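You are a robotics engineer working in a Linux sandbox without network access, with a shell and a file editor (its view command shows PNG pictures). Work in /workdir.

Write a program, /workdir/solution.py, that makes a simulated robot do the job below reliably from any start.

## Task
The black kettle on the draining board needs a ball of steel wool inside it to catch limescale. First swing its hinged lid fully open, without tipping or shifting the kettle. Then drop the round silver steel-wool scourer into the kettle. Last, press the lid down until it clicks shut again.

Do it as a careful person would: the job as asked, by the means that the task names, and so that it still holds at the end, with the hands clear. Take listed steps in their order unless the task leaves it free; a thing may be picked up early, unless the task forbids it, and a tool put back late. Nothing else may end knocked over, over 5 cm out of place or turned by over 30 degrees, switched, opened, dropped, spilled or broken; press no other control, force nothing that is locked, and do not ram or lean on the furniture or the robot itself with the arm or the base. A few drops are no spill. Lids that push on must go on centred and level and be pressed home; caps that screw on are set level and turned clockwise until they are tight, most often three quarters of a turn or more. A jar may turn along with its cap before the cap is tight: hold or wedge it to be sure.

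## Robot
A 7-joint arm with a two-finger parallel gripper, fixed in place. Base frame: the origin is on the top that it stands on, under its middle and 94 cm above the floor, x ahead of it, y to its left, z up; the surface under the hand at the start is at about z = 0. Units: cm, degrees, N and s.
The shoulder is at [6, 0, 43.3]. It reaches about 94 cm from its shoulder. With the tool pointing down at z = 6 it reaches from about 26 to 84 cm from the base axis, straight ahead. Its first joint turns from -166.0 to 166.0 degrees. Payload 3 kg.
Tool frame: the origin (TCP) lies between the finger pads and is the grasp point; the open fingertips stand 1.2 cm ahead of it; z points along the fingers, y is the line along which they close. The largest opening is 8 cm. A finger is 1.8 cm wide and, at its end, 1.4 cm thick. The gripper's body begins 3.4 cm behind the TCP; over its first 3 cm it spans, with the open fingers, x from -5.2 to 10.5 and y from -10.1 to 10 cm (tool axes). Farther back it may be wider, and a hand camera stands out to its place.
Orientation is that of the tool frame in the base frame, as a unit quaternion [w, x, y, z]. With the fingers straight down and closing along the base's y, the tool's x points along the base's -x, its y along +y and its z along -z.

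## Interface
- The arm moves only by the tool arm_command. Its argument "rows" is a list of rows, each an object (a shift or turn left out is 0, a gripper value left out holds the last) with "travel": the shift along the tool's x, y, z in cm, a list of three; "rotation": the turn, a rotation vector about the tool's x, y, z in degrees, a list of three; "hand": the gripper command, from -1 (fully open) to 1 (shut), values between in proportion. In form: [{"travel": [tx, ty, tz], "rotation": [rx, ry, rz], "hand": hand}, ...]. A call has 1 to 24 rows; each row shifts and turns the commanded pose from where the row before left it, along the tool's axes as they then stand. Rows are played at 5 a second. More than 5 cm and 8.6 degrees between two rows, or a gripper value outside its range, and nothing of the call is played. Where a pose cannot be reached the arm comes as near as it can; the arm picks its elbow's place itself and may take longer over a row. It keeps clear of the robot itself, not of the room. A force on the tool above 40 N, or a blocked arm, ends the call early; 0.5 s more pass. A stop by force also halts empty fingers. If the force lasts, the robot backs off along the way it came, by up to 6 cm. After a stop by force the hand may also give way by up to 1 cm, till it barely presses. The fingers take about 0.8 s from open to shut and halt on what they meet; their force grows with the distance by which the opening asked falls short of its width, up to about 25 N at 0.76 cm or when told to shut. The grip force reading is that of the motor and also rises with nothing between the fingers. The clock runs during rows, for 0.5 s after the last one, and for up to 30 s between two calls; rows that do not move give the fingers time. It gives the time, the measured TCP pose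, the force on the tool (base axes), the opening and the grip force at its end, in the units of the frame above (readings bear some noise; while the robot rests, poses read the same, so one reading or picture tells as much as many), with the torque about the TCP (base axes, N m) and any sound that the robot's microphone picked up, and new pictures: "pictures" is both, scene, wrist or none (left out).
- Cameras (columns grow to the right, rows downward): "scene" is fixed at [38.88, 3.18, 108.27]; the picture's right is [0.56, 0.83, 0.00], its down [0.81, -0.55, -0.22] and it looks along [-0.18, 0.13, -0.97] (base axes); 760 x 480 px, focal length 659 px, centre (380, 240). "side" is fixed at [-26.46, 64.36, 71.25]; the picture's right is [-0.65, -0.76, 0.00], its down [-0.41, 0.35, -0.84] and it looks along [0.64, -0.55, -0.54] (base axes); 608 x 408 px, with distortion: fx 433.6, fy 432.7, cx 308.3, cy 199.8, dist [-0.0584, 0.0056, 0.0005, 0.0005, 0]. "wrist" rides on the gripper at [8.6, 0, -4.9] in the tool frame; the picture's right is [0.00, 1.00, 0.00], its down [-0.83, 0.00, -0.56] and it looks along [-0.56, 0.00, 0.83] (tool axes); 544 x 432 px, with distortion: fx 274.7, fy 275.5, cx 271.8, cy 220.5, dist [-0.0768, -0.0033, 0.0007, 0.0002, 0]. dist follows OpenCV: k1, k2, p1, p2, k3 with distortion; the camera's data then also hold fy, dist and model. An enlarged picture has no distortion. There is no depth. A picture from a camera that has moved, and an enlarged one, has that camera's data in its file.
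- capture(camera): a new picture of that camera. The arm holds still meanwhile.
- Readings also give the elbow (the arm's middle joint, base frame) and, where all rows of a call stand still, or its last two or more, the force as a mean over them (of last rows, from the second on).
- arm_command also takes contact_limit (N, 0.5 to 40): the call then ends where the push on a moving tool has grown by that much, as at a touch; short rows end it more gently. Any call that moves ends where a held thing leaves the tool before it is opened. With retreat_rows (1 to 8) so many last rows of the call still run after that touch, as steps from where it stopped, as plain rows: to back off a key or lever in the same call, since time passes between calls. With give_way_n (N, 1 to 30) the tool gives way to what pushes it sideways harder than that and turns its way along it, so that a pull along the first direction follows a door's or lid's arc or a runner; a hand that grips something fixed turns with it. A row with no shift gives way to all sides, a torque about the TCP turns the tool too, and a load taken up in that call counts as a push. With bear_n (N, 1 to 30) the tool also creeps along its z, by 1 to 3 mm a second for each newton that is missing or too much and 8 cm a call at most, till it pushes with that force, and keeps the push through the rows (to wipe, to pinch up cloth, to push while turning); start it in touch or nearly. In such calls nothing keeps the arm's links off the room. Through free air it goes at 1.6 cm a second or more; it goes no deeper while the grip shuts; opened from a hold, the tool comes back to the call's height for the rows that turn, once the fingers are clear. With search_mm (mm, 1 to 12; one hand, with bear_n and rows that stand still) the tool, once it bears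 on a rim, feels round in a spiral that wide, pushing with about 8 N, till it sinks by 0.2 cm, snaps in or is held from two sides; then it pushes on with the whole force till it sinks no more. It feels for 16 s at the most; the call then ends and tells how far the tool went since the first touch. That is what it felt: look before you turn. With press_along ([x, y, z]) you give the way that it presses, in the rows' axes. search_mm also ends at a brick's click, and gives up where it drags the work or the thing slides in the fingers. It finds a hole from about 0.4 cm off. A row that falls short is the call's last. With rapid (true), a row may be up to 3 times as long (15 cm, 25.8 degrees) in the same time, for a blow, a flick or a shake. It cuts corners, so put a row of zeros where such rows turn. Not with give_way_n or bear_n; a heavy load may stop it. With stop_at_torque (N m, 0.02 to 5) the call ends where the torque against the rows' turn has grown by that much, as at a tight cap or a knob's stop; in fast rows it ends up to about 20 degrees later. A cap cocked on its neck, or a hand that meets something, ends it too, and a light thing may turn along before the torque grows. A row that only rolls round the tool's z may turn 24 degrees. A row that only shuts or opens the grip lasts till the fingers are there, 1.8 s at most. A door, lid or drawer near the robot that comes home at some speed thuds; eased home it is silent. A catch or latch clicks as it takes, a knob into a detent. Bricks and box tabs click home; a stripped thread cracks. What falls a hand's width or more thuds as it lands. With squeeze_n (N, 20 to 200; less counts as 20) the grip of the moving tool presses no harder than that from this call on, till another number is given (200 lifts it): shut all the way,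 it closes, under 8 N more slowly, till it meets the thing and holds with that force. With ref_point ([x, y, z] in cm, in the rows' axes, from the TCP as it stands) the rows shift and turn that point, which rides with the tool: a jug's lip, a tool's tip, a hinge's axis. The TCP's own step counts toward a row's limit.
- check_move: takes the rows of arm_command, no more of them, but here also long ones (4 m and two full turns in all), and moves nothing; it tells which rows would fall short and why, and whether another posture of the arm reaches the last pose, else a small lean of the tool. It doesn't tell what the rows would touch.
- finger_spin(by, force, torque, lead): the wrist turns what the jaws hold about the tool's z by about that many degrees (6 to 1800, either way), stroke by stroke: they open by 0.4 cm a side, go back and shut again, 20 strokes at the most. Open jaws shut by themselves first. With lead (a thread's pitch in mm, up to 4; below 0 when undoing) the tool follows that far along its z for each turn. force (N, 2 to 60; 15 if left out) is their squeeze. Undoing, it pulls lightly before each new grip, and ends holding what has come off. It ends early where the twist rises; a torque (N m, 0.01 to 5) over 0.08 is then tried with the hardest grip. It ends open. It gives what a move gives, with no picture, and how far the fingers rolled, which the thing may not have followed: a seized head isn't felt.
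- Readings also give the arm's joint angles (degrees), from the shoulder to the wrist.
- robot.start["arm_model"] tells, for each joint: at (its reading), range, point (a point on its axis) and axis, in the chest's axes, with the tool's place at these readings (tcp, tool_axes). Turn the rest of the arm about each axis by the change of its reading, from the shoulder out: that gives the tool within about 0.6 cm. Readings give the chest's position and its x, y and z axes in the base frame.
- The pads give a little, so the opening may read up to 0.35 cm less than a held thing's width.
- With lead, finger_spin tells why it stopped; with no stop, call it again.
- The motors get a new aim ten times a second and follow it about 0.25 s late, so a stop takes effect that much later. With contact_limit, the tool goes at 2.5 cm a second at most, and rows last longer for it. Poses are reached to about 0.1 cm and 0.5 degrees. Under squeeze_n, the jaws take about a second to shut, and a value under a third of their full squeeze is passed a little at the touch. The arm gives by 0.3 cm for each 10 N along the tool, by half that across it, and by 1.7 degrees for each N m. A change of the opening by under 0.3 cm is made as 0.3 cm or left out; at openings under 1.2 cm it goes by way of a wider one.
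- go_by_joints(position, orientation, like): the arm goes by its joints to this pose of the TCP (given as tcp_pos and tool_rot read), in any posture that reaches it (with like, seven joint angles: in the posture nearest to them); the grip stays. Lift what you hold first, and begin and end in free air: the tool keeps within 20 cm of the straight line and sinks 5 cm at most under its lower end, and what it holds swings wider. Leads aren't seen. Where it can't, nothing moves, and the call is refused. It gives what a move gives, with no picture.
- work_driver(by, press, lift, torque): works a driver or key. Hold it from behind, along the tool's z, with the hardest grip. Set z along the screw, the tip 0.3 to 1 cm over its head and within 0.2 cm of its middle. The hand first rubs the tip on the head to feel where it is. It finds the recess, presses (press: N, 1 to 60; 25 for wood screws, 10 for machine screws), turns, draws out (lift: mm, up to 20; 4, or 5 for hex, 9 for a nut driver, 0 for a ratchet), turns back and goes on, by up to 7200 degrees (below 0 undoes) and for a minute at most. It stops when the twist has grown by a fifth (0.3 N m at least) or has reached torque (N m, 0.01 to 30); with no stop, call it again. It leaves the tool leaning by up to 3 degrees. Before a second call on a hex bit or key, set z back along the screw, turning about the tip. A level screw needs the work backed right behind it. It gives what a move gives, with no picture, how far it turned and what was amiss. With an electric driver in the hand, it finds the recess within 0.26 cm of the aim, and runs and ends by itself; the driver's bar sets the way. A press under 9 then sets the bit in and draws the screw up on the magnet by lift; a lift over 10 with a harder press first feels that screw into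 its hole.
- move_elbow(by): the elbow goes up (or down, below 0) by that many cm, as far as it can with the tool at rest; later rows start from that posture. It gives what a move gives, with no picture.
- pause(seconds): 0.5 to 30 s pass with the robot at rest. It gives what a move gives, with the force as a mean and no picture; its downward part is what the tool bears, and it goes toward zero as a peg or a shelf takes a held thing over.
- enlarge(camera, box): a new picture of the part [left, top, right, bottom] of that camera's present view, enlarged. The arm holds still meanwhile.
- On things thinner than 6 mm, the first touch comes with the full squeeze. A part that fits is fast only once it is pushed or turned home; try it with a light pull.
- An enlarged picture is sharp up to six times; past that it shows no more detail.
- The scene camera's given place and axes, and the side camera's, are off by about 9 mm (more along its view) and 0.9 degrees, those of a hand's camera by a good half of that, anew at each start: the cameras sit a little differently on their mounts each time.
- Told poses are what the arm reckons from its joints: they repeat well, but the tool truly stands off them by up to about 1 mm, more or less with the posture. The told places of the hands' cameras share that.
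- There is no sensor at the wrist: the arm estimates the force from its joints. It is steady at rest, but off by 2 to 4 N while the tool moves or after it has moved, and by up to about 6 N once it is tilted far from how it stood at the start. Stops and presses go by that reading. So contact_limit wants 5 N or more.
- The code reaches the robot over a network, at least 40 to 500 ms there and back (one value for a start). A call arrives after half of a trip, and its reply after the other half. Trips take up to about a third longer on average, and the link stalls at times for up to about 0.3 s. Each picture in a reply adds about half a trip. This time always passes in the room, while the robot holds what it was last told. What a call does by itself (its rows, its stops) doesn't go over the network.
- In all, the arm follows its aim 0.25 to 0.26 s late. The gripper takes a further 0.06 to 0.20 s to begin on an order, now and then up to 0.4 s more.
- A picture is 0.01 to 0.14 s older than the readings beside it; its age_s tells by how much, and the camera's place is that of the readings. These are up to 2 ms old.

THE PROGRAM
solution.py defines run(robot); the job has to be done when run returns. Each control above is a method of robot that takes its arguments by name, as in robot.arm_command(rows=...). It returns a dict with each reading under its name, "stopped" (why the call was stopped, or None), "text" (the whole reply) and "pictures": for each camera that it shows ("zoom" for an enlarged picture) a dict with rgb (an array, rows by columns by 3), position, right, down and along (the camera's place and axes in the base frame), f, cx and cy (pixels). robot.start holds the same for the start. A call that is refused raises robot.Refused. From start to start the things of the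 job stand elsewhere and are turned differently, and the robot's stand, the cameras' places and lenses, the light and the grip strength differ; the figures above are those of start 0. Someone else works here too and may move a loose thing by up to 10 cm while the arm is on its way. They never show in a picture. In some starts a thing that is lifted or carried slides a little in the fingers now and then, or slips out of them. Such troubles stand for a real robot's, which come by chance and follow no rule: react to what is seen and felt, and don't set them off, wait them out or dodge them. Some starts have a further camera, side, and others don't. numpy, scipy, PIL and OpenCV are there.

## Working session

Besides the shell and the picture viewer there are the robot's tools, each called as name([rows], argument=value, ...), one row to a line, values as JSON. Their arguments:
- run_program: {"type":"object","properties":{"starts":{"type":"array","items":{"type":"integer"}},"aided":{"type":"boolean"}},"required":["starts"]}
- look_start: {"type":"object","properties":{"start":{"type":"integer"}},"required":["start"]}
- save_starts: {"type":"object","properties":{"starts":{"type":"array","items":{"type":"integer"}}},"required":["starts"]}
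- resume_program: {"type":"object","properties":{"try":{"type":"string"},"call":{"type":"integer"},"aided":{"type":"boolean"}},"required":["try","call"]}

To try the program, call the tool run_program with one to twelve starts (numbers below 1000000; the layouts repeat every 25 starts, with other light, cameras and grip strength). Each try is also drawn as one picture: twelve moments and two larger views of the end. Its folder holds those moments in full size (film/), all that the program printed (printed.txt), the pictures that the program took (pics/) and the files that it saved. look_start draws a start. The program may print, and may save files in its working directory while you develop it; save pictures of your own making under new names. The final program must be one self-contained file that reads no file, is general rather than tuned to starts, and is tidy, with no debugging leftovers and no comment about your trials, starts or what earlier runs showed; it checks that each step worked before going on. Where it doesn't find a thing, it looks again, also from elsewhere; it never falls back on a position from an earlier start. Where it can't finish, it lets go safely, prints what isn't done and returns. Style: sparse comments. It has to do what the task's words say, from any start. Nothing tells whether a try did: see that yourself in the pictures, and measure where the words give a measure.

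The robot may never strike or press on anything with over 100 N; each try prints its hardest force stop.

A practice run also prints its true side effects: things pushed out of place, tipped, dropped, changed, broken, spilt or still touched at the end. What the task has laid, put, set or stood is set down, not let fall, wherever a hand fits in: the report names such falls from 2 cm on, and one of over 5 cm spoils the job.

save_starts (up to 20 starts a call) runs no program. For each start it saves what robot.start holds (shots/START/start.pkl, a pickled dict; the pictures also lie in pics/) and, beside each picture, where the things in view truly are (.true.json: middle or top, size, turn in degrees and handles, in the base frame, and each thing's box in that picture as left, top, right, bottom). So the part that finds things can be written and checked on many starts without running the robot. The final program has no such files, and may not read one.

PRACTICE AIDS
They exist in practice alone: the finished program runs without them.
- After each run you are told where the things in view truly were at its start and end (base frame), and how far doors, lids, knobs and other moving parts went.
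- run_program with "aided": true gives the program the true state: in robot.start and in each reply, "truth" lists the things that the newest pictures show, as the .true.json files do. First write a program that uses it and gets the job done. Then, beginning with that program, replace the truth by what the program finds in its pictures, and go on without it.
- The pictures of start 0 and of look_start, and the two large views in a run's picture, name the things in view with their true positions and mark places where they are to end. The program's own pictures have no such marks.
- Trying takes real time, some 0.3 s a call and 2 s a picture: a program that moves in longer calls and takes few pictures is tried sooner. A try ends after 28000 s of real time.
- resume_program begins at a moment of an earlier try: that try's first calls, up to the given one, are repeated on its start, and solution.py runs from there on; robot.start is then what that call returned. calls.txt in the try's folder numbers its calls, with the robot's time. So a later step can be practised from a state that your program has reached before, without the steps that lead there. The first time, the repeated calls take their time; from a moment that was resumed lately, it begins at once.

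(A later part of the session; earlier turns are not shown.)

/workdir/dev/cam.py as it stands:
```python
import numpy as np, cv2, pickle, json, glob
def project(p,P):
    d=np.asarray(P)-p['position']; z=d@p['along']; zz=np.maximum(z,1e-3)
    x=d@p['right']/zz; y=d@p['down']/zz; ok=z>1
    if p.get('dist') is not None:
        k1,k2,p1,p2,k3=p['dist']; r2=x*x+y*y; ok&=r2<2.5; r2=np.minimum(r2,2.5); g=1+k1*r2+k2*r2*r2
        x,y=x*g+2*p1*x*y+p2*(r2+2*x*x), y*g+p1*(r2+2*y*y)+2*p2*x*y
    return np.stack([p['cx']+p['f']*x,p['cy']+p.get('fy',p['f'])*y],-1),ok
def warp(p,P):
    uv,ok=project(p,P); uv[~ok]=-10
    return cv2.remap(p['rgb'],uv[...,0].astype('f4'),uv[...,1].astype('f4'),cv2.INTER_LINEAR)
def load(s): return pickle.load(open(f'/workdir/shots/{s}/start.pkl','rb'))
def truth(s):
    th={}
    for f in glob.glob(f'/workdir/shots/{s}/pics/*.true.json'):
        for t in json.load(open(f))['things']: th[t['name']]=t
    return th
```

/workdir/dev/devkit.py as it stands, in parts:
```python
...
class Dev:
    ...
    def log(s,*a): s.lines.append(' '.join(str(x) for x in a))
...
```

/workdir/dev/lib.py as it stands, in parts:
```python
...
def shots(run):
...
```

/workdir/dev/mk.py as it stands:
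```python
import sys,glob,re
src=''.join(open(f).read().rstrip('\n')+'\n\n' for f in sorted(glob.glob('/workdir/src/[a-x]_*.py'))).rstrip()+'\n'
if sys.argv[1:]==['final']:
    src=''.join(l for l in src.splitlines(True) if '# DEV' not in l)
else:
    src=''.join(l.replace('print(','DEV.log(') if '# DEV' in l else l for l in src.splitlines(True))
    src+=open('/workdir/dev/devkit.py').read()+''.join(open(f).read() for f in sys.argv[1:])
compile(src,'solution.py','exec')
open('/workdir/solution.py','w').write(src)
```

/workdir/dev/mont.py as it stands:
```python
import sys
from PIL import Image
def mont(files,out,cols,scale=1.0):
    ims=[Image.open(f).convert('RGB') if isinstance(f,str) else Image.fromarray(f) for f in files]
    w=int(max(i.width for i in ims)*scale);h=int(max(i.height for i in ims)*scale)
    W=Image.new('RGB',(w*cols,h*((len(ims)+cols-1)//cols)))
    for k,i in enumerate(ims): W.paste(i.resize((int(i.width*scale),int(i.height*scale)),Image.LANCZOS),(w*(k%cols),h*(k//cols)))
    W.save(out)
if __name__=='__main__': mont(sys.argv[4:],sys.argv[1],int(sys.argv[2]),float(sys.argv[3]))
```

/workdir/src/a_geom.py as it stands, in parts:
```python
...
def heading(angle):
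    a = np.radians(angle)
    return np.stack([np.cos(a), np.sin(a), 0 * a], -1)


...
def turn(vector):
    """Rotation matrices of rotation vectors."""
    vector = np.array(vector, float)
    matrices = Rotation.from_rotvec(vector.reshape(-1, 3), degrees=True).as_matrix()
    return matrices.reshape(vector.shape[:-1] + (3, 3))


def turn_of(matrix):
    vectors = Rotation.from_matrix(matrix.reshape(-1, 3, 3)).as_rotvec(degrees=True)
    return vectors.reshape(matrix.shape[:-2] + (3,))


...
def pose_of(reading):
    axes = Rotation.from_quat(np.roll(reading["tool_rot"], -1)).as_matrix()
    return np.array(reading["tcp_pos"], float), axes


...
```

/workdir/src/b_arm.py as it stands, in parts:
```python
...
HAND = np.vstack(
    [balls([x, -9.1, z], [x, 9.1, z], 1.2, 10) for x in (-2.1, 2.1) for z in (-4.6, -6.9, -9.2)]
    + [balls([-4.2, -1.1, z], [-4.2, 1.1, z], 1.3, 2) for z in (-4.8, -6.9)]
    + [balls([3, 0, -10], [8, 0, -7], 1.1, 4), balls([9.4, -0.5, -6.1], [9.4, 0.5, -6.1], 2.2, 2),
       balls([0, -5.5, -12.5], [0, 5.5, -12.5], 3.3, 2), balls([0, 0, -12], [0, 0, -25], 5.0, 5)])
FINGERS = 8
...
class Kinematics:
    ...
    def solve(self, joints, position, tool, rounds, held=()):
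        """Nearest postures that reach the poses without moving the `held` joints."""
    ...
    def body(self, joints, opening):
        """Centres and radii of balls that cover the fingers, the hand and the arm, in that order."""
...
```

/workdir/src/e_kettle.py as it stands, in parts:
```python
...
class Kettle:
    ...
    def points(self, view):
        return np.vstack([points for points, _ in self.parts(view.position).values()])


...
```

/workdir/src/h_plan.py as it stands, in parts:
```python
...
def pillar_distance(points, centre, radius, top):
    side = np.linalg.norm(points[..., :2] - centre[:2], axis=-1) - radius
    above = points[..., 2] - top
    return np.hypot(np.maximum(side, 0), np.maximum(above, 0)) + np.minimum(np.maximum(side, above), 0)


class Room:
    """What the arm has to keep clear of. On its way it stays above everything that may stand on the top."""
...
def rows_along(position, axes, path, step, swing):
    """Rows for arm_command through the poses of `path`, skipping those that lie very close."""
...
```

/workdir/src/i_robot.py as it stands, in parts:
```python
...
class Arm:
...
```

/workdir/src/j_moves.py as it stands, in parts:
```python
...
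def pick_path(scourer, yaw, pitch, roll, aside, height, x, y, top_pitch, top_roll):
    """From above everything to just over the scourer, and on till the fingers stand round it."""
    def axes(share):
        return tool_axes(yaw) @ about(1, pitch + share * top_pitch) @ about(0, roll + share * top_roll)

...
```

```bash
cd /workdir/runs; cat > ../dev/lg.sh <<'E'
#!/bin/bash
grep -vE "^(tcp_pos|tool_rot|contact_f|wrist_t|gripper_w|grip_f|elbow|chest)" /workdir/runs/$1/log.txt | sed -E 's/np.float64//g; s/array//g; s/ +/ /g; s/[()]//g' | cut -c1-${2:-190}
E
chmod +x ../dev/lg.sh; ../dev/lg.sh 013_start109 | tail -n +7; echo; ../dev/lg.sh 013_start124
```

```text
walls [44.8, 20.3, 24, 134.8, 21.0, 1, -135.2, 40.6, 5, -45.2, 45.1, 422]
limits [45, 24.6, -135, 42.6, -45, 45.1]
== opening the lid 25.6
plan plan_swing [ 0.1 8.9 -66.2 0.3 0.9] [-81. -27. -17. 165. -5. 49. 26.] 2.7 1.5, 1.2
in place [0.01 0.04 0.05 0. ] [0.8] err [-0.06 0.01] -0.2 lid -0.0 #8
in place [ 0.01 -0.01 0.06 0. ] [0.77] err [-0.06 0.03] -0.1 lid -0.0 #9
knob 2.28 [0.2 0.1 1.2] [-77. -14. -21. 169. -3. 32. 23.]
 arc 2.3 [0.6 3.6 6.4] [ 0.03 -0.05 0.16] [-77. -6. -25. 148. 2. 53. 15.]
in place [0.01 0.02 0.16 0.11] [0.95] err [-0.03 -0.05] 0.0 lid 82.0 #10
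inside [-0.8 -0.4 6.5] -0.43 0.011 [27.8, -29.1, 1.8] #10
== dropping the scourer in 51.0
search scourer [[ 27.7, -30. , 0. ], [31.5, 0. , 0. ], [36.7, 15. , 0. ]]
scourer [ 28.21 -29.31 1.8 ] 0.54 0.143 [27.8, -29.1, 1.8] #11
limits [45, 24.6, -135, 42.6, -45, 45.1]
scourer [ 27.87 -29.21 1.8 ] 0.6 0.16 [27.8, -29.1, 1.8] #12
limits [45, 24.6, -135, 42.6, -45, 45.1]
scourer [ 28.03 -29.29 1.8 ] 0.52 0.142 [27.8, -29.1, 1.8] #12
bottles [[31. , -1.3, 0. ], 1.17] [31.7, 0.3, 10.2] #12
plan plan_pick [-39.2 -19.9 5.9 -0.7 36.4 -8.8 -8.3 5.9 -1.6] [ -4. -81. -67. 158. -74. 77. 16.] 1.6 1.5, 1.2
 NO ROUTE [ -64. -41. -1. 170. -6. 54. -152.] [ -4. -81. -67. 158. -74. 77. 16.]
plan plan_pick [-42.9 -18.8 4. -0.7 35.4 -11.5 -11.7 -0.3 15.3] [ -8. -77. -70. 161. -92. 74. 26.] 1.5 1.5, 1.2
 NO ROUTE [ -64. -41. -1. 170. -6. 54. -152.] [ -8. -77. -70. 161. -92. 74. 26.]
plan plan_pick [-36.2 -20.7 -14. -0.7 34.7 -2.4 -0.2 -11. -22.3] [-17. -62. -75. 165. -17. 46. -37.] 1.2 1.5, 1.2
scourer [ 28.3 -29.34 1.8 ] 0.41 0.149 [27.8, -29.1, 1.8] #13
scourer [ 28.03 -29.29 1.8 ] 0.58 0.152 [27.8, -29.1, 1.8] #14
scourer [ 27.65 -28.87 1.8 ] 0.59 0.156 [27.8, -29.1, 1.8] #15
grasp 4.42 [ 26.98 -28.6 2.87] [ 77. -54. -151. 155. -4. -28. -48.]
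plan plan_drop [-178.2 -1.5 -8.7 27.4] [ -76. -43. -14. 165. -20. 62. -140.] 3.5 1.5, 1.2
 STOP/HEARD the held thing left the tool; the commanded pose is now the measured one thud [22.66, -25.07, 38.83] [1.8, -1.4, -0.2] 0.0
 TRAVEL FAILED clock: 127.0
mean force: [1.87, -1.34, -0.22]
joint angles: [-31.5, -42.0, -46.3, 158.8, 13.6, 68.3, -43.1]
in place [ 0. 0.01 -0.02 0.08] [0.93] err [-0.04 -0.05] 0.0 lid 82.0 #16
inside [ 0.3 -0.6 6.5] -0.43 0.01 [27.4, -24.1, 1.8] #16
search scourer [[ 27.7, -24. , 0. ], [-78. , -27.8, 0. ]]
scourer [ 27.51 -24.08 1.8 ] 0.6 0.129 [27.4, -24.1, 1.8] #20
limits [45, 25.6, -135, 42.6, -45, 45.1]
scourer [ 27.33 -24.07 1.8 ] 0.6 0.122 [27.4, -24.1, 1.8] #21
limits [45, 25.5, -135, 42.6, -45, 45.1]
scourer [ 27.43 -24.07 1.8 ] 0.6 0.117 [27.4, -24.1, 1.8] #21
bottles [[33.4, 0.9, 0. ], 0.4] [31.7, 0.3, 10.2] #21
plan plan_pick [-55.5 -3.2 3.7 0. 32.9 -10.6 -2.5 17.9 -7.5] [ -9. -55. -60. 159. -40. 79. 24.] 2.7 1.5, 1.2
scourer [ 27.48 -24.14 1.8 ] 0.6 0.145 [27.4, -24.1, 1.8] #22
scourer [ 27.55 -24.09 1.8 ] 0.6 0.14 [27.4, -24.1, 1.8] #23
 STOP/HEARD stopped in row 6: the arm was blocked; the commanded pose is now the measured one None [26.69, -23.95, 9.91] [1.2, -1.2, 0.8] 7.99
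search scourer [[ 27.7, -24. , 0. ]]
scourer [ 27.48 -24.06 1.8 ] 0.6 0.124 [27.4, -24.1, 1.8] #27
limits [45, 25.6, -135, 42.6, -45, 45.1]
scourer [ 27.33 -24.06 1.8 ] 0.6 0.119 [27.4, -24.1, 1.8] #28
limits [45, 25.5, -135, 42.6, -45, 45.1]
scourer [ 27.41 -24.07 1.8 ] 0.6 0.117 [27.4, -24.1, 1.8] #28
bottles [[33.4, 0.9, 0. ], 0.61] [31.7, 0.3, 10.2] #28
plan plan_pick [-54.1 -0.3 -0.9 -0.5 31.7 1.2 5.4 6. 1.9] [ 6. -50. -52. 166. -40. 64. 46.] 2.5 1.5, 1.2
scourer [ 27.52 -24.14 1.8 ] 0.6 0.124 [27.4, -24.1, 1.8] #29
scourer [ 27.5 -24.14 1.8 ] 0.6 0.138 [27.4, -24.1, 1.8] #30
scourer [ 27.41 -24.07 1.8 ] 0.6 0.149 [27.4, -24.1, 1.8] #31
grasp 4.58 [ 27.08 -23.61 2.07] [ 70. -52. -144. 146. -112. 29. 83.]
plan plan_drop [180. 2. -3. 26.5] [ -78. -43. -16. 165. -14. 61. -144.] 3.4 1.5, 1.2
 REFUSED [ 17. -32. -74. 166. -38. 34. 44.] it found no way there; nothing moved
plan plan_drop [-180. 1. -9.9 26.8] [ -78. -40. -12. 163. -18. 64. -140.] 3.3 1.5, 1.2
 STOP/HEARD None click [31.57, -20.6, 24.12] [1.1, -0.3, 0.4] 4.01
in place [-0.04 -0.08 0.03 0.08] [0.64] err [ 0.05 -0.04] 0.0 lid 82.0 #32
 STOP/HEARD None thud [3.5, -30.37, 26.73] [1.3, 0.2, 0.7] 7.97
in place [ 0.03 0.06 -0.07 0.03] [0.96] err [-0.02 -0.05] -0.0 lid 82.0 #33
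inside [0.7 2.6 6.5] 0.48 0.162 [5.4, -33.1, 5.9] #33
== pressing the lid shut 227.2
plan plan_swing [ 0.3 10.3 -65.8 0.8 0.6] [-101. -13. -1. 143. 5. 65. 14.] 2.7 1.5, 1.2
in place [-0.01 -0.04 0.1 -0.57] [0.79] err [ 0.03 -0.03] 0.1 lid 82.0 #34
in place [ 0.05 0.05 -0.05 0.25] [0.9] err [-0.04 -0.02] 0.0 lid 82.0 #35
knob 2.28 [ 0.6 -0.3 0.1] [-100. -6. -2. 148. 6. 53. 12.]
 arc 2.28 [-0.5 -1.7 0.7] [-0.05 -0.09 -0.02] [-99. -13. 4. 167. 9. 35. 15.]
plan plan_press [-97.2 4.8 -0.8] [-84. -34. -12. 167. -7. 51. 8.] 4.6 1.5, 1.2
in place [ 0.01 0.03 -0.19 0. ] [0.71] err [0.02 0.01] -0.2 lid 2.9 #36
 press [-0.08 0.11 0.62] [0.8 0. 0.5]
 press [-0.07 0.09 0.35] [ 0.3 -0.4 1.4]
 press [-0.06 0.12 0.3 ] [-0.3 1.7 8.1]
 press [-0.03 0.15 0.25] [ 1.4 5.8 17.4]
 STOP/HEARD None click [3.8, -29.64, 23.92] [2.6, 10.2, 18.8] 0.0
 press [0.01 0.21 0.02] [ 2.6 10.2 18.8]
cpu 52 clock 262.6 pictures 37

walls [45.0, 23.0, 7, 135.0, 20.0, 0, -135.0, 39.1, 15, -45.0, 45.1, 59]
limits [45, 25.0, 135, 25.0, -135, 40.7, -45, 45.1]
search kettle [[ 2. , -26.5, 0. ], [88.3, 71. , 0. ], [-46.7, 61. , 0. ]]
limits [45, 25.0, 135, 25.0, -135, 40.7, -45, 45.1]
kettle fit [ 0.92 -26.51 227.11 0. ] [ 0.38 -0.29 -0.34 0.29 -0.29 -0.04] [0.76 0.8 0.76 0.79] err [-0.01 0.04] 0.1 lid -0.0 #6
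limits [45, 25.0, 135, 25.0, -135, 40.7, -45, 45.1]
walls [45.0, 24.1, 10, 135.0, 36.0, 1, -135.0, 45.5, 13, -45.0, 44.3, 192]
limits [45, 24.0, -135, 41.1, -45, 44.3]
== opening the lid 13.7
plan plan_swing [ -0.3 18.7 -67.8 0.5 0.6] [-90. -29. -17. 166. 1. 58. 29.] 2.7 1.5, 1.2
in place [-0.01 -0.02 -0.08 0. ] [0.77] err [0.02 0.03] 0.0 lid -0.0 #7
in place [0.01 0. 0.05 0. ] [0.74] err [0.01 0.04] 0.1 lid -0.0 #8
knob 2.27 [-3.1 0.1 0. ] [-86. -16. -20. 170. 5. 42. 25.]
 arc 2.27 [-0.2 2.2 5.8] [-0.08 0. 0.12] [-89. -15. -22. 157. 0. 50. 24.]
in place [-0.05 -0.05 -0.49 -0.04] [0.93] err [ 0.08 -0.01] -0.4 lid 81.9 #9
inside [-0.2 -0.7 6.5] -0.43 0.004 [33.2, 20.5, 1.8] #9
== dropping the scourer in 37.7
search scourer [[33.8, 20.2, 0. ], [32.3, 8.2, 0. ], [-22.5, 27. , 0. ]]
scourer [32.3 9.39 1.8 ] 0.36 0.031 [33.2, 20.5, 1.8] #10
search scourer [[32.3, 9. , 0. ], [-1.5, 56.2, 0. ], [85.5, 68.2, 0. ]]
scourer [32.35 9.2 1.8 ] 0.36 0.038 [33.2, 20.5, 1.8] #11
search scourer [[84.8, 68.2, 0. ]]
search scourer []
search scourer [[50.3, 30.8, 0. ]]
search scourer []
search scourer [[33., 9., 0.], [33.8, 20.2, 0. ], [86.3, 67.5, 0. ]]
scourer [32.66 17.52 1.8 ] -0.05 0.076 [33.2, 20.5, 1.8] #18
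search scourer [[33.8, 20.2, 0. ], [86.3, 67.5, 0. ], [51.8, 32.2, 0. ]]
scourer [32.31 9.3 1.8 ] 0.35 0.03 [33.2, 20.5, 1.8] #19
 NO ROUTE [ -43. -36. -11. 171. 6. 64. -173.] [154. -16. -3. 127. 4. 83. 9.]
search scourer [[86.3, 67.5, 0. ], [51.8, 32.2, 0. ], [ -9. , -27.8, 0. ]]
search scourer [[51.8, 32.2, 0. ], [ -9. , -27.8, 0. ], [-1.5, 57. , 0. ]]
cpu 24 clock 95.4 pictures 22
```

View /workdir/runs/013_start109/film.png

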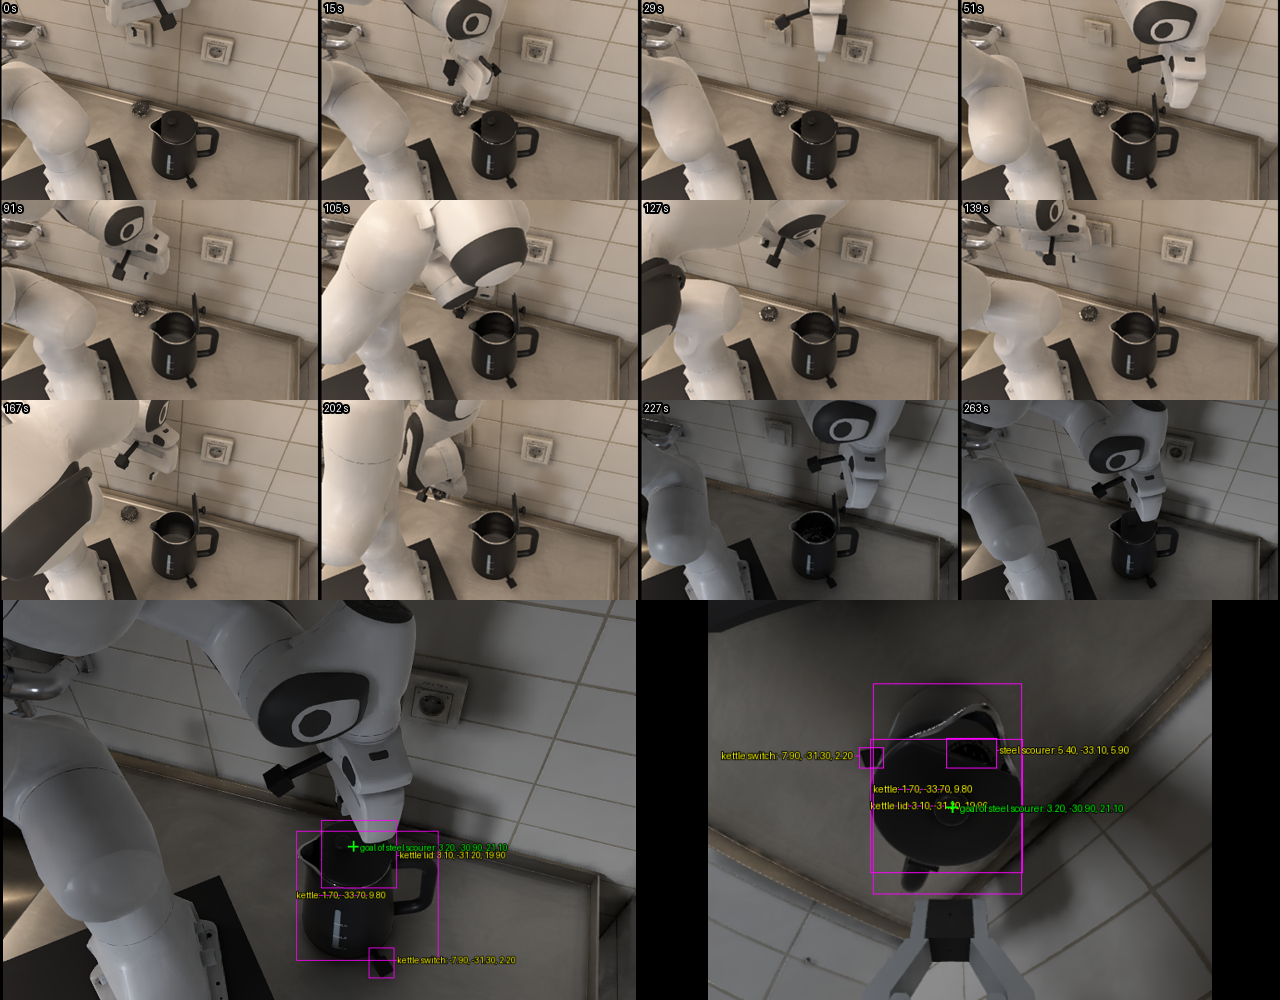

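```bash
cd /workdir/runs/013_start109; sed -n '64,108p' calls.txt | tr '\n' ';'; echo; cd ../../dev; cat > t_s.py <<'E'
from lib import *
d=pickle.load(open(f'/workdir/runs/{sys.argv[1]}/shots.pkl','rb'))
for i,x in enumerate(d['shots']):
    r=x['reading']
    if int(sys.argv[2])<=i<=int(sys.argv[3]): print(i,x['cam'],r['clock'],np.round(r['tcp_pos'],1),np.round(r['joint angles']).astype(int),r['gripper_width'],np.round(r['elbow']))
E
python3 t_s.py 013_start109 21 32; ls ../runs/013_start109/film
```

```text
64 136.2 s go_by_joints;65 137.8 s go_by_joints;66 139.2 s go_by_joints;67 139.3 s capture;68 141.1 s go_by_joints;69 141.2 s capture;70 145.9 s go_by_joints;71 147.7 s go_by_joints;72 149.2 s go_by_joints;73 152.6 s arm_command;74 152.7 s capture;75 159.5 s arm_command;76 159.7 s capture;77 162.4 s arm_command;78 163.7 s pause;79 167.3 s arm_command;80 167.4 s capture;81 167.7 s capture;82 168.0 s capture;83 168.9 s arm_command;84 172.0 s go_by_joints;85 172.2 s capture;86 173.9 s go_by_joints;87 174.1 s capture;88 178.8 s go_by_joints;89 180.9 s go_by_joints;90 184.0 s arm_command;91 184.2 s capture;92 189.9 s arm_command;93 190.0 s capture;94 193.2 s arm_command;95 193.4 s capture;96 194.3 s arm_command;97 197.3 s arm_command;98 198.9 s arm_command;99 201.5 s arm_command;100 206.3 s go_by_joints;101 208.6 s go_by_joints;102 212.6 s go_by_joints;103 214.4 s go_by_joints;104 214.5 s capture;105 219.4 s arm_command;106 220.6 s arm_command;107 222.7 s arm_command;108 227.2 s go_by_joints;
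21 wrist 141.1 [ 19.9 -26.5  36.4] [-62 -39  -4 164   4  59  -7] 7.99 [-1. 12. 73.]
22 wrist 152.6 [ 19.6 -25.5  26.6] [ -5 -45 -67 165 -47  60  28] 7.99 [-15.  -6.  68.]
23 wrist 159.5 [ 25.  -24.4  14. ] [ -6  14 -31 165  49   8 -30] 7.99 [20. -6. 72.]
24 scene 167.3 [ 17.1 -26.1  33. ] [-19 -45 -50 160 -31  71  16] 7.99 [-14.   0.  69.]
25 side 167.3 [ 17.1 -26.1  33. ] [-19 -45 -50 160 -31  71  16] 7.99 [-14.   0.  69.]
26 wrist 167.3 [ 17.1 -26.1  33. ] [-19 -45 -50 160 -31  71  16] 7.99 [-14.   0.  69.]
27 wrist 172.0 [ 29.4 -18.1  30.9] [-37 -33  -2 170   1  47 -12] 7.99 [-2.  6. 74.]
28 wrist 173.9 [ 19.8 -26.5  36.5] [-62 -39  -4 164   4  60  -8] 7.99 [-1. 11. 73.]
29 wrist 184.0 [ 28.  -19.6  25.7] [  6 -36 -60 169 -45  46  43] 7.99 [-9. -9. 71.]
30 wrist 189.9 [ 27.5 -22.4  13.6] [  84  -16 -146  163  -62   10   52] 7.99 [  9. -16.  72.]
31 wrist 193.2 [ 27.1 -23.8   7.5] [  81  -35 -150  151  -98   16   79] 7.99 [  6. -24.  65.]
32 wrist 214.4 [  4.  -29.4  37. ] [ -77  -41  -13  163  -18   64 -140] 3.98 [ 1. 14. 73.]
00_0s.png
01_15s.png
02_29s.png
03_51s.png
04_91s.png
05_105s.png
06_127s.png
07_139s.png
08_167s.png
09_202s.png
10_227s.png
11_263s.png
```

```bash
cd /workdir/dev
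cat > x1.py <<'E'

def run(robot):
    arm=Arm(robot,Room()) if 'arm_model' in robot.start else None
    print([k for k in robot.start if k not in('pictures','truth')])
    top,*_,near,grasp=pick_path(np.array([27.41,-24.07,1.8]),*np.array([-54.1,-0.3,-0.9,-0.5,31.7,1.2,5.4,6.,1.9]))
    p=pose_of(robot.start)
    rows=rows_along(*p,[near,top],1.5,6)
    r=robot.check_move(rows=rows[:24]); print({k:v for k,v in r.items()})
    r=robot.check_move(rows=rows[:3]); print({k:v for k,v in r.items()})
    r=robot.arm_command(rows=rows[:24]); print(len(rows),{k:v for k,v in r.items() if k!='text'}); print(r['text'][:500])
E
python3 mk.py x1.py
```

```text
(no output)
```

resume_program(try="013_start109", call=98)

```text
start 109: the program ran to its end; ended at 202 s after 3 calls; force stops 0; side effects: steel scourer is still touched; picture: runs/014_start109/film.png
truly, at the start (base frame, cm): kettle lid middle [3.0, -31.3, 19.9], turned to -0.0 degrees (shut 0.0, open 82.0); steel scourer middle [27.8, -29.1, 1.8], turned 1.0 degrees; kettle middle [1.6, -33.7, 9.8], turned -118.0 degrees; kitchen light switch middle [30.1, -31.4, 34.1], turned to 5.0 degrees (shut -5.0, open 5.0); washing-up liquid bottle flip lid middle [29.9, -1.9, 20.6], turned to 176.0 degrees (shut 0.0, open 185.0); washing-up liquid bottle cap middle [31.7, 0.3, 20.3], turned -39.0 degrees
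truly, at the end (base frame, cm): kettle lid middle [0.7, -35.7, 25.6], turned to 82.0 degrees (shut 0.0, open 82.0); steel scourer middle [27.7, -22.5, 14.8], turned -59.0 degrees; kettle middle [1.7, -33.7, 9.8], turned -118.0 degrees; kitchen light switch middle [30.1, -31.4, 34.1], turned to 5.0 degrees (shut -5.0, open 5.0); washing-up liquid bottle middle [31.7, 0.3, 10.2], turned -39.0 degrees; kettle switch middle [-8.0, -31.3, 2.2], turned to 0.0 degrees (shut 0.0, open 14.0)
truly, parts that move: kettle lid turns from 0 (shut) to 82 (open) degrees: -0 at the start, -0 to 82 on the way, 82 at the end; kitchen light switch turns from -5 (shut) to 5 (open) degrees: 5 at the start, 5 to 5 on the way, 5 at the end; washing-up liquid bottle flip lid turns from 0 (shut) to 185 (open) degrees: 176 at the start, 176 to 176 on the way, 176 at the end; kettle switch turns from 0 (shut) to 14 (open) degrees: -0 at the start, -0 to -0 on the way, 0 at the end; tap temperature swivel turns from -45 (shut) to 45 (open) degrees: 0 at the start, 0 to 0 on the way, 0 at the end; tap lever turns from 0 (shut) to 26 (open) degrees: -0 at the start, -0 to -0 on the way, -0 at the end
['stopped', 'text', 'clock', 'tcp_pos', 'tool_rot', 'contact_force', 'mean force', 'wrist_torque', 'gripper_width', 'grip_force', 'joint angles', 'elbow', "joints allow a turn about the tool's z of", 'chest position', 'chest axes', 'stops so far', 'arm_model']
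{'stopped': None, 'text': "would fall short: row 10 (row 10: the arm would meet the robot's body; short by 1.0 cm and 0.0 degrees; another posture of the arm reaches the last pose)", 'would fall short': "row 10 (row 10: the arm would meet the robot's body; short by 1.0 cm and 0.0 degrees; another posture of the arm reaches the last pose)", 'pictures': {}}
{'stopped': None, 'text': 'every row is in reach', 'every row is in reach': '', 'pictures': {}}
21 {'stopped': None, 'clock': 201.8, 'tcp_pos': [27.39, -22.08, 15.1], 'tool_rot': [-0.011, 0.455, 0.89, 0.012], 'contact_force': [0.6, 0.0, 0.8], 'wrist_torque': [0.04, -0.04, -0.08], 'gripper_width': 4.01, 'grip_force': 22.0, 'joint angles': [53.1, -22.4, -118.0, 163.3, -69.3, 20.8, 55.9], 'elbow': [2.4, -16.9, 71.0], 'out of reach, approached as far as the arm can': "row 10 (row 10: the arm would meet the robot's body; short by 1.0 cm and 0.0 degrees)", "joints allow a turn about the tool's z of": [100.0, -270.0], 'chest position': [-0.01, 0.0, 43.3], 'chest axes': [[1.0, 0.0, 0.0], [0.0, 1.0, 0.0], [0.0, 0.0, 1.0]], 'stops so far': 1, 'pictures': {}}
clock: 201.8
tcp_pos: [27.39, -22.08, 15.1]
tool_rot: [-0.011, 0.455, 0.89, 0.012]
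contact_force: [0.6, 0.0, 0.8]
wrist_torque: [0.04, -0.04, -0.08]
gripper_width: 4.01
grip_force: 22.0
joint angles: [53.1, -22.4, -118.0, 163.3, -69.3, 20.8, 55.9]
elbow: [2.4, -16.9, 71.0]
out of reach, approached as far as the arm can: row 10 (row 10: the arm would meet the robot's body; short by 1.0 cm and 0.0 degrees)
joints allow a turn about the tool's z of: [100.0, -270.0]
chest position: [-0.01, 0.0, 43.3
```

```bash
cd /workdir/dev; cat > t_self.py <<'E'
from lib import *
d=pickle.load(open('/workdir/runs/013_start109/shots.pkl','rb')); K=Kinematics(d['start'])
def own(q,op=4):
    c,r=K.body(np.array([q],float),op); c=c[0]; n=FINGERS+len(HAND)
    G={'base':pillar_distance(c,np.array([4.,0]),9,36)-r,'sh-':np.linalg.norm(c-c[-1],axis=1)-r-7,'sh+':np.linalg.norm(c-c[-2],axis=1)-r-7,'up':np.linalg.norm(c-c[-3],axis=1)-r-6.5}
    return {k:(round(float(g[:n+6].min()),1),int(g[:n+6].argmin()-n)) for k,g in G.items()}, round(float((45-c@heading(-45.)-r).min()),1)
print(K.points.round(1),K.axes.round(2),K.zero)
for q in ([53.1,-22.4,-118,163.3,-69.3,20.8,55.9],[84,-16,-146,163,-62,10,52],[6,-36,-60,169,-45,46,43],[17,-32,-74,166,-38,34,44],[-6,14,-31,165,49,8,-30],[46,-3,-7,171,9,-6,-8],[8,-6,40,168,45,2,-35],[-19,-23,-56,170,-18,17,-12],[12,-12,39,166,-18,40,-39],[-120,-17,44,171,52,26,-105],[-115,-18,36,171,54,27,-108],[-77,-67,89,161,89,66,-69],[-80,-71,90,158,86,72,-67]): print(q,own(q))
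path=pick_path(np.array([27.43,-24.07,1.8]),*np.array([-55.5,-3.2,3.7,0.,32.9,-10.6,-2.5,17.9,-7.5]))
q=q0=np.array([[-9.,-55,-60,159,-40,79,24]])
for p,a in path: q=K.solve(q,p[None],a[None],3); print(p.round(1),q.round(),own(q[0]))
q=q0
for (p0,a0),(p,a) in zip(path,path[1:]):
    for t in np.linspace(0,1,20): q=K.solve(q,(p0+t*(p-p0))[None],(a0@turn(t*turn_of(a0.T@a)))[None],1)
    print('fine',p.round(1),q.round(),own(q[0]))
E
python3 t_self.py; python3 -c "
from mont import mont
mont(['/workdir/runs/013_start109/film/'+f for f in ('05_105s.png','09_202s.png')]+['/workdir/runs/014_start109/film/'+sorted(__import__('os').listdir('/workdir/runs/014_start109/film'))[-1]],'/tmp/a.png',3)"
```

```text
[[  6.    0.   43.3]
 [  6.    0.   43.3]
 [ -2.2  21.   65.5]
 [ -0.4  15.4  71.4]
 [ 12.8 -21.4  67.8]
 [ 12.8 -21.4  67.8]
 [ 15.8 -29.7  57. ]] [[ 0.    0.    1.  ]
 [ 0.93  0.36  0.  ]
 [-0.26  0.66  0.7 ]
 [ 0.94  0.33  0.03]
 [ 0.33 -0.9  -0.3 ]
 [ 0.94  0.34 -0.  ]
 [-0.   -0.   -1.  ]] [-68.75 -45.37  -2.52 152.76  -1.9   72.59 -69.98]
[53.1, -22.4, -118, 163.3, -69.3, 20.8, 55.9] ({'base': (6.9, 2), 'sh-': (1.8, 3), 'sh+': (13.0, 3), 'up': (6.6, 4)}, 4.2)
[84, -16, -146, 163, -62, 10, 52] ({'base': (7.0, 2), 'sh-': (4.4, 3), 'sh+': (12.7, 3), 'up': (7.2, 4)}, 3.9)
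[6, -36, -60, 169, -45, 46, 43] ({'base': (11.0, -9), 'sh-': (3.5, 3), 'sh+': (11.2, 3), 'up': (6.4, 4)}, 4.5)
[17, -32, -74, 166, -38, 34, 44] ({'base': (12.5, 2), 'sh-': (4.6, 3), 'sh+': (14.3, 3), 'up': (8.0, 5)}, 1.7)
[-6, 14, -31, 165, 49, 8, -30] ({'base': (11.9, -9), 'sh-': (11.4, 0), 'sh+': (17.4, 0), 'up': (12.3, 5)}, 4.1)
[46, -3, -7, 171, 9, -6, -8] ({'base': (10.1, 0), 'sh-': (10.5, 0), 'sh+': (11.9, 0), 'up': (8.8, 5)}, 25.0)
[8, -6, 40, 168, 45, 2, -35] ({'base': (12.2, 0), 'sh-': (16.4, 0), 'sh+': (8.9, 0), 'up': (11.2, 5)}, 25.1)
[-19, -23, -56, 170, -18, 17, -12] ({'base': (11.6, 0), 'sh-': (6.5, 0), 'sh+': (13.8, 3), 'up': (7.7, 5)}, 2.7)
[12, -12, 39, 166, -18, 40, -39] ({'base': (12.5, -38), 'sh-': (17.0, 4), 'sh+': (7.1, 3), 'up': (8.9, 5)}, 28.7)
[-120, -17, 44, 171, 52, 26, -105] ({'base': (10.7, 0), 'sh-': (14.9, 0), 'sh+': (6.9, 0), 'up': (10.5, 5)}, 8.6)
[-115, -18, 36, 171, 54, 27, -108] ({'base': (11.0, 0), 'sh-': (14.4, 0), 'sh+': (7.6, 0), 'up': (10.5, 5)}, 9.2)
[-77, -67, 89, 161, 89, 66, -69] ({'base': (16.4, -8), 'sh-': (22.1, 0), 'sh+': (10.1, 0), 'up': (14.2, 5)}, 4.4)
[-80, -71, 90, 158, 86, 72, -67] ({'base': (17.1, -8), 'sh-': (23.8, 0), 'sh+': (11.8, 0), 'up': (15.1, 5)}, 4.0)
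[ 16.9 -26.1  32.9] [[ -9. -55. -60. 159. -40.  79.  24.]] ({'base': (11.5, -8), 'sh-': (6.9, -8), 'sh+': (16.6, 4), 'up': (9.9, 5)}, 3.6)
[ 19.6 -25.5  26.6] [[ -4. -47. -69. 165. -49.  62.  30.]] ({'base': (10.5, -8), 'sh-': (4.2, 3), 'sh+': (13.6, 3), 'up': (7.7, 4)}, 3.9)
[ 22.2 -24.9  20.3] [[ 11. -33. -84. 166. -59.  41.  38.]] ({'base': (8.6, 2), 'sh-': (1.2, 3), 'sh+': (12.4, 3), 'up': (6.2, 4)}, 4.2)
[ 24.9 -24.2  14. ] [[  56.  -22. -125.  162.  -75.   21.   58.]] ({'base': (6.8, 2), 'sh-': (2.9, 3), 'sh+': (13.1, 3), 'up': (6.9, 4)}, 4.5)
[ 27.5 -23.6   7.7] [[  80.  -35. -146.  152. -104.   22.   89.]] ({'base': (9.5, 2), 'sh-': (10.7, 3), 'sh+': (16.0, 4), 'up': (10.7, 4)}, 3.4)
[ 27.4 -24.1   2.2] [[  82.  -47. -150.  145. -115.   26.   95.]] ({'base': (10.9, 2), 'sh-': (14.8, 4), 'sh+': (18.9, 4), 'up': (13.4, 5)}, 3.2)
fine [ 19.6 -25.5  26.6] [[ -4. -47. -69. 165. -49.  62.  30.]] ({'base': (10.5, -8), 'sh-': (4.2, 3), 'sh+': (13.6, 3), 'up': (7.7, 4)}, 3.9)
fine [ 22.2 -24.9  20.3] [[ 11. -34. -85. 166. -60.  42.  39.]] ({'base': (8.6, 2), 'sh-': (1.2, 3), 'sh+': (12.4, 3), 'up': (6.2, 4)}, 4.2)
fine [ 24.9 -24.2  14. ] [[  46.  -29. -118.  161.  -81.   28.   61.]] ({'base': (7.0, 2), 'sh-': (2.6, 3), 'sh+': (13.5, 3), 'up': (6.9, 4)}, 4.4)
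fine [ 27.5 -23.6   7.7] [[  62.  -44. -131.  153. -106.   35.   84.]] ({'base': (8.7, 2), 'sh-': (8.9, 3), 'sh+': (16.4, 4), 'up': (10.3, 4)}, 3.4)
fine [ 27.4 -24.1   2.2] [[  67.  -55. -139.  147. -116.   38.   88.]] ({'base': (9.6, 2), 'sh-': (13.1, 4), 'sh+': (19.0, 4), 'up': (12.8, 5)}, 3.2)
```

```bash
cd /workdir; wc -l src/*.py; cat src/a_geom.py src/b_arm.py
```

```text
   73 src/a_geom.py
   69 src/b_arm.py
   95 src/c_view.py
   54 src/d_wall.py
  181 src/e_kettle.py
   91 src/f_find.py
  241 src/h_plan.py
   90 src/i_robot.py
   96 src/j_moves.py
  197 src/k_sight.py
  212 src/l_job.py
 1399 total
"""Open the kettle's lid, drop the scourer in and press the lid shut.

Lengths are in cm and angles in degrees, in the robot's base frame.
"""
import contextlib
import copy
import itertools

import cv2
import numpy as np
from scipy.ndimage import median_filter
from scipy.spatial.transform import Rotation

UP = np.array([0.0, 0.0, 1.0])


class Failure(Exception):
    pass


def unit(v):
    return v / np.maximum(np.linalg.norm(v, axis=-1, keepdims=True), 1e-9)


def heading(angle):
    a = np.radians(angle)
    return np.stack([np.cos(a), np.sin(a), 0 * a], -1)


def bearing(v):
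    return np.degrees(np.arctan2(v[..., 1], v[..., 0]))


def wrap(angle):
    return (angle + 180) % 360 - 180


def turn(vector):
    """Rotation matrices of rotation vectors."""
    vector = np.array(vector, float)
    matrices = Rotation.from_rotvec(vector.reshape(-1, 3), degrees=True).as_matrix()
    return matrices.reshape(vector.shape[:-1] + (3, 3))


def turn_of(matrix):
    vectors = Rotation.from_matrix(matrix.reshape(-1, 3, 3)).as_rotvec(degrees=True)
    return vectors.reshape(matrix.shape[:-2] + (3,))


def tool_axes(yaw, lean=(0, 0, 0)):
    """Fingers down, the camera looking towards `yaw`, then leant by a level rotation vector."""
    return turn(lean) @ turn(np.multiply.outer(yaw, UP)) @ np.diag([-1.0, 1.0, -1.0])


def yaw_and_lean(axes):
    back = -axes[..., 2]
    lean = unit(np.cross(UP, back)) * np.degrees(np.arccos(np.clip(back[..., 2:], -1, 1)))
    return bearing(-(turn(-lean) @ axes)[..., 0]), lean


def pose_of(reading):
    axes = Rotation.from_quat(np.roll(reading["tool_rot"], -1)).as_matrix()
    return np.array(reading["tcp_pos"], float), axes


def balls(start, end, radius, count):
    return np.c_[np.linspace(start, end, count), np.full(count, radius)]


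def grid(centre, half, cell):
    steps = np.arange(-half, half + cell / 2, cell)
    return np.stack(np.meshgrid(steps, steps, [0.0]), -1)[:, :, 0] + np.multiply(centre, [1, 1, 0])


# ---------------------------------------------------------------- the arm's shape and reach

CAMERA_AT = np.array([8.6, 0.0, -4.9])
CAMERA_RIGHT = np.array([0.0, 1.0, 0.0])
CAMERA_ALONG = unit(np.array([-0.56, 0.0, 0.83]))
HAND = np.vstack(
    [balls([x, -9.1, z], [x, 9.1, z], 1.2, 10) for x in (-2.1, 2.1) for z in (-4.6, -6.9, -9.2)]
    + [balls([-4.2, -1.1, z], [-4.2, 1.1, z], 1.3, 2) for z in (-4.8, -6.9)]
    + [balls([3, 0, -10], [8, 0, -7], 1.1, 4), balls([9.4, -0.5, -6.1], [9.4, 0.5, -6.1], 2.2, 2),
       balls([0, -5.5, -12.5], [0, 5.5, -12.5], 3.3, 2), balls([0, 0, -12], [0, 0, -25], 5.0, 5)])
FINGERS = 8


def hand_balls(positions, axes, opening):
    """Centres and radii of balls that cover the fingers and then the hand, for an array of poses."""
    finger = [(0.7, 0.4), (0.8, -0.7), (1.4, -1.8), (1.7, -2.9)]
    own = np.vstack([[[0, side * (opening / 2 + y), z, 1.0] for side in (-1, 1) for y, z in finger], HAND])
    return positions[:, None] + own[:, :3] @ axes.transpose(0, 2, 1), own[:, 3]


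class Kinematics:
    def __init__(self, start):
        model, origin = start["arm_model"], np.array(start["chest position"], float)
        self.zero = np.array(model["at"], float)
        self.low, self.high = np.array(model["range"], float).T
        self.points = np.array(model["point"]) + origin
        self.axes = unit(np.array(model["axis"], float))
        self.tcp, self.tool = pose_of(start)
        self.shoulder = self.points[0]

    def forward(self, joints):
        """Tool pose and each joint's point and axis, for an array of postures."""
        steps = turn((joints - self.zero)[:, :, None] * self.axes)
        rot, shift = np.tile(np.eye(3), (len(joints), 1, 1)), np.zeros((len(joints), 3))
        points, axes = [], []
        for k in range(7):
            points.append(rot @ self.points[k] + shift)
            axes.append(rot @ self.axes[k])
            rot = rot @ steps[:, k]
            shift = points[-1] - rot @ self.points[k]
        return rot @ self.tcp + shift, rot @ self.tool, np.stack(points, 1), np.stack(axes, 1)

    def solve(self, joints, position, tool, rounds, held=()):
        """Nearest postures that reach the poses without moving the `held` joints."""
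        for _ in range(rounds):
            at, rot, points, axes = self.forward(joints)
            error = np.c_[(position - at) / 30, np.radians(turn_of(tool @ rot.transpose(0, 2, 1)))]
            jac = np.concatenate([np.cross(axes, at[:, None] - points) / 30, axes], 2)
            jac[:, list(held)] = 0
            gram = jac.transpose(0, 2, 1) @ jac + 1e-3 * np.eye(6)
            step = np.degrees(jac @ np.linalg.solve(gram, error[:, :, None]))[:, :, 0]
            joints = joints + np.clip(step, -25, 25)
        return joints

    def body(self, joints, opening):
        """Centres and radii of balls that cover the fingers, the hand and the arm, in that order."""
        at, rot, points, axes = self.forward(joints)
        hand, radii = hand_balls(at, rot, opening)
        elbow, wrist, along, across = points[:, 3], points[:, 4], axes[:, 4], axes[:, 5]
        links = [(wrist, 5.5), (wrist + 4 * across, 5.2), (wrist + 8 * across, 5.0),
                 (wrist + 8 * across - 7 * along, 4.0), (wrist + 7 * across - 14 * along, 4.0),
                 (wrist + 3 * across - 21 * along, 5.5), (wrist - 27 * along, 6.0),
                 (wrist - 34 * along, 6.0), (elbow + 5 * axes[:, 3], 6.5), (elbow - 5 * axes[:, 3], 6.5),
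                 (points[:, 2] - 4 * axes[:, 2], 6.5), (points[:, 2] - 13 * axes[:, 2], 6.5),
                 (points[:, 2] - 22 * axes[:, 2], 6.5),
                 (points[:, 1] + 6 * axes[:, 1], 7.0), (points[:, 1] - 6 * axes[:, 1], 7.0)]
        return np.concatenate([hand, np.stack([c for c, _ in links], 1)], 1), np.r_[radii, [r for _, r in links]]
```

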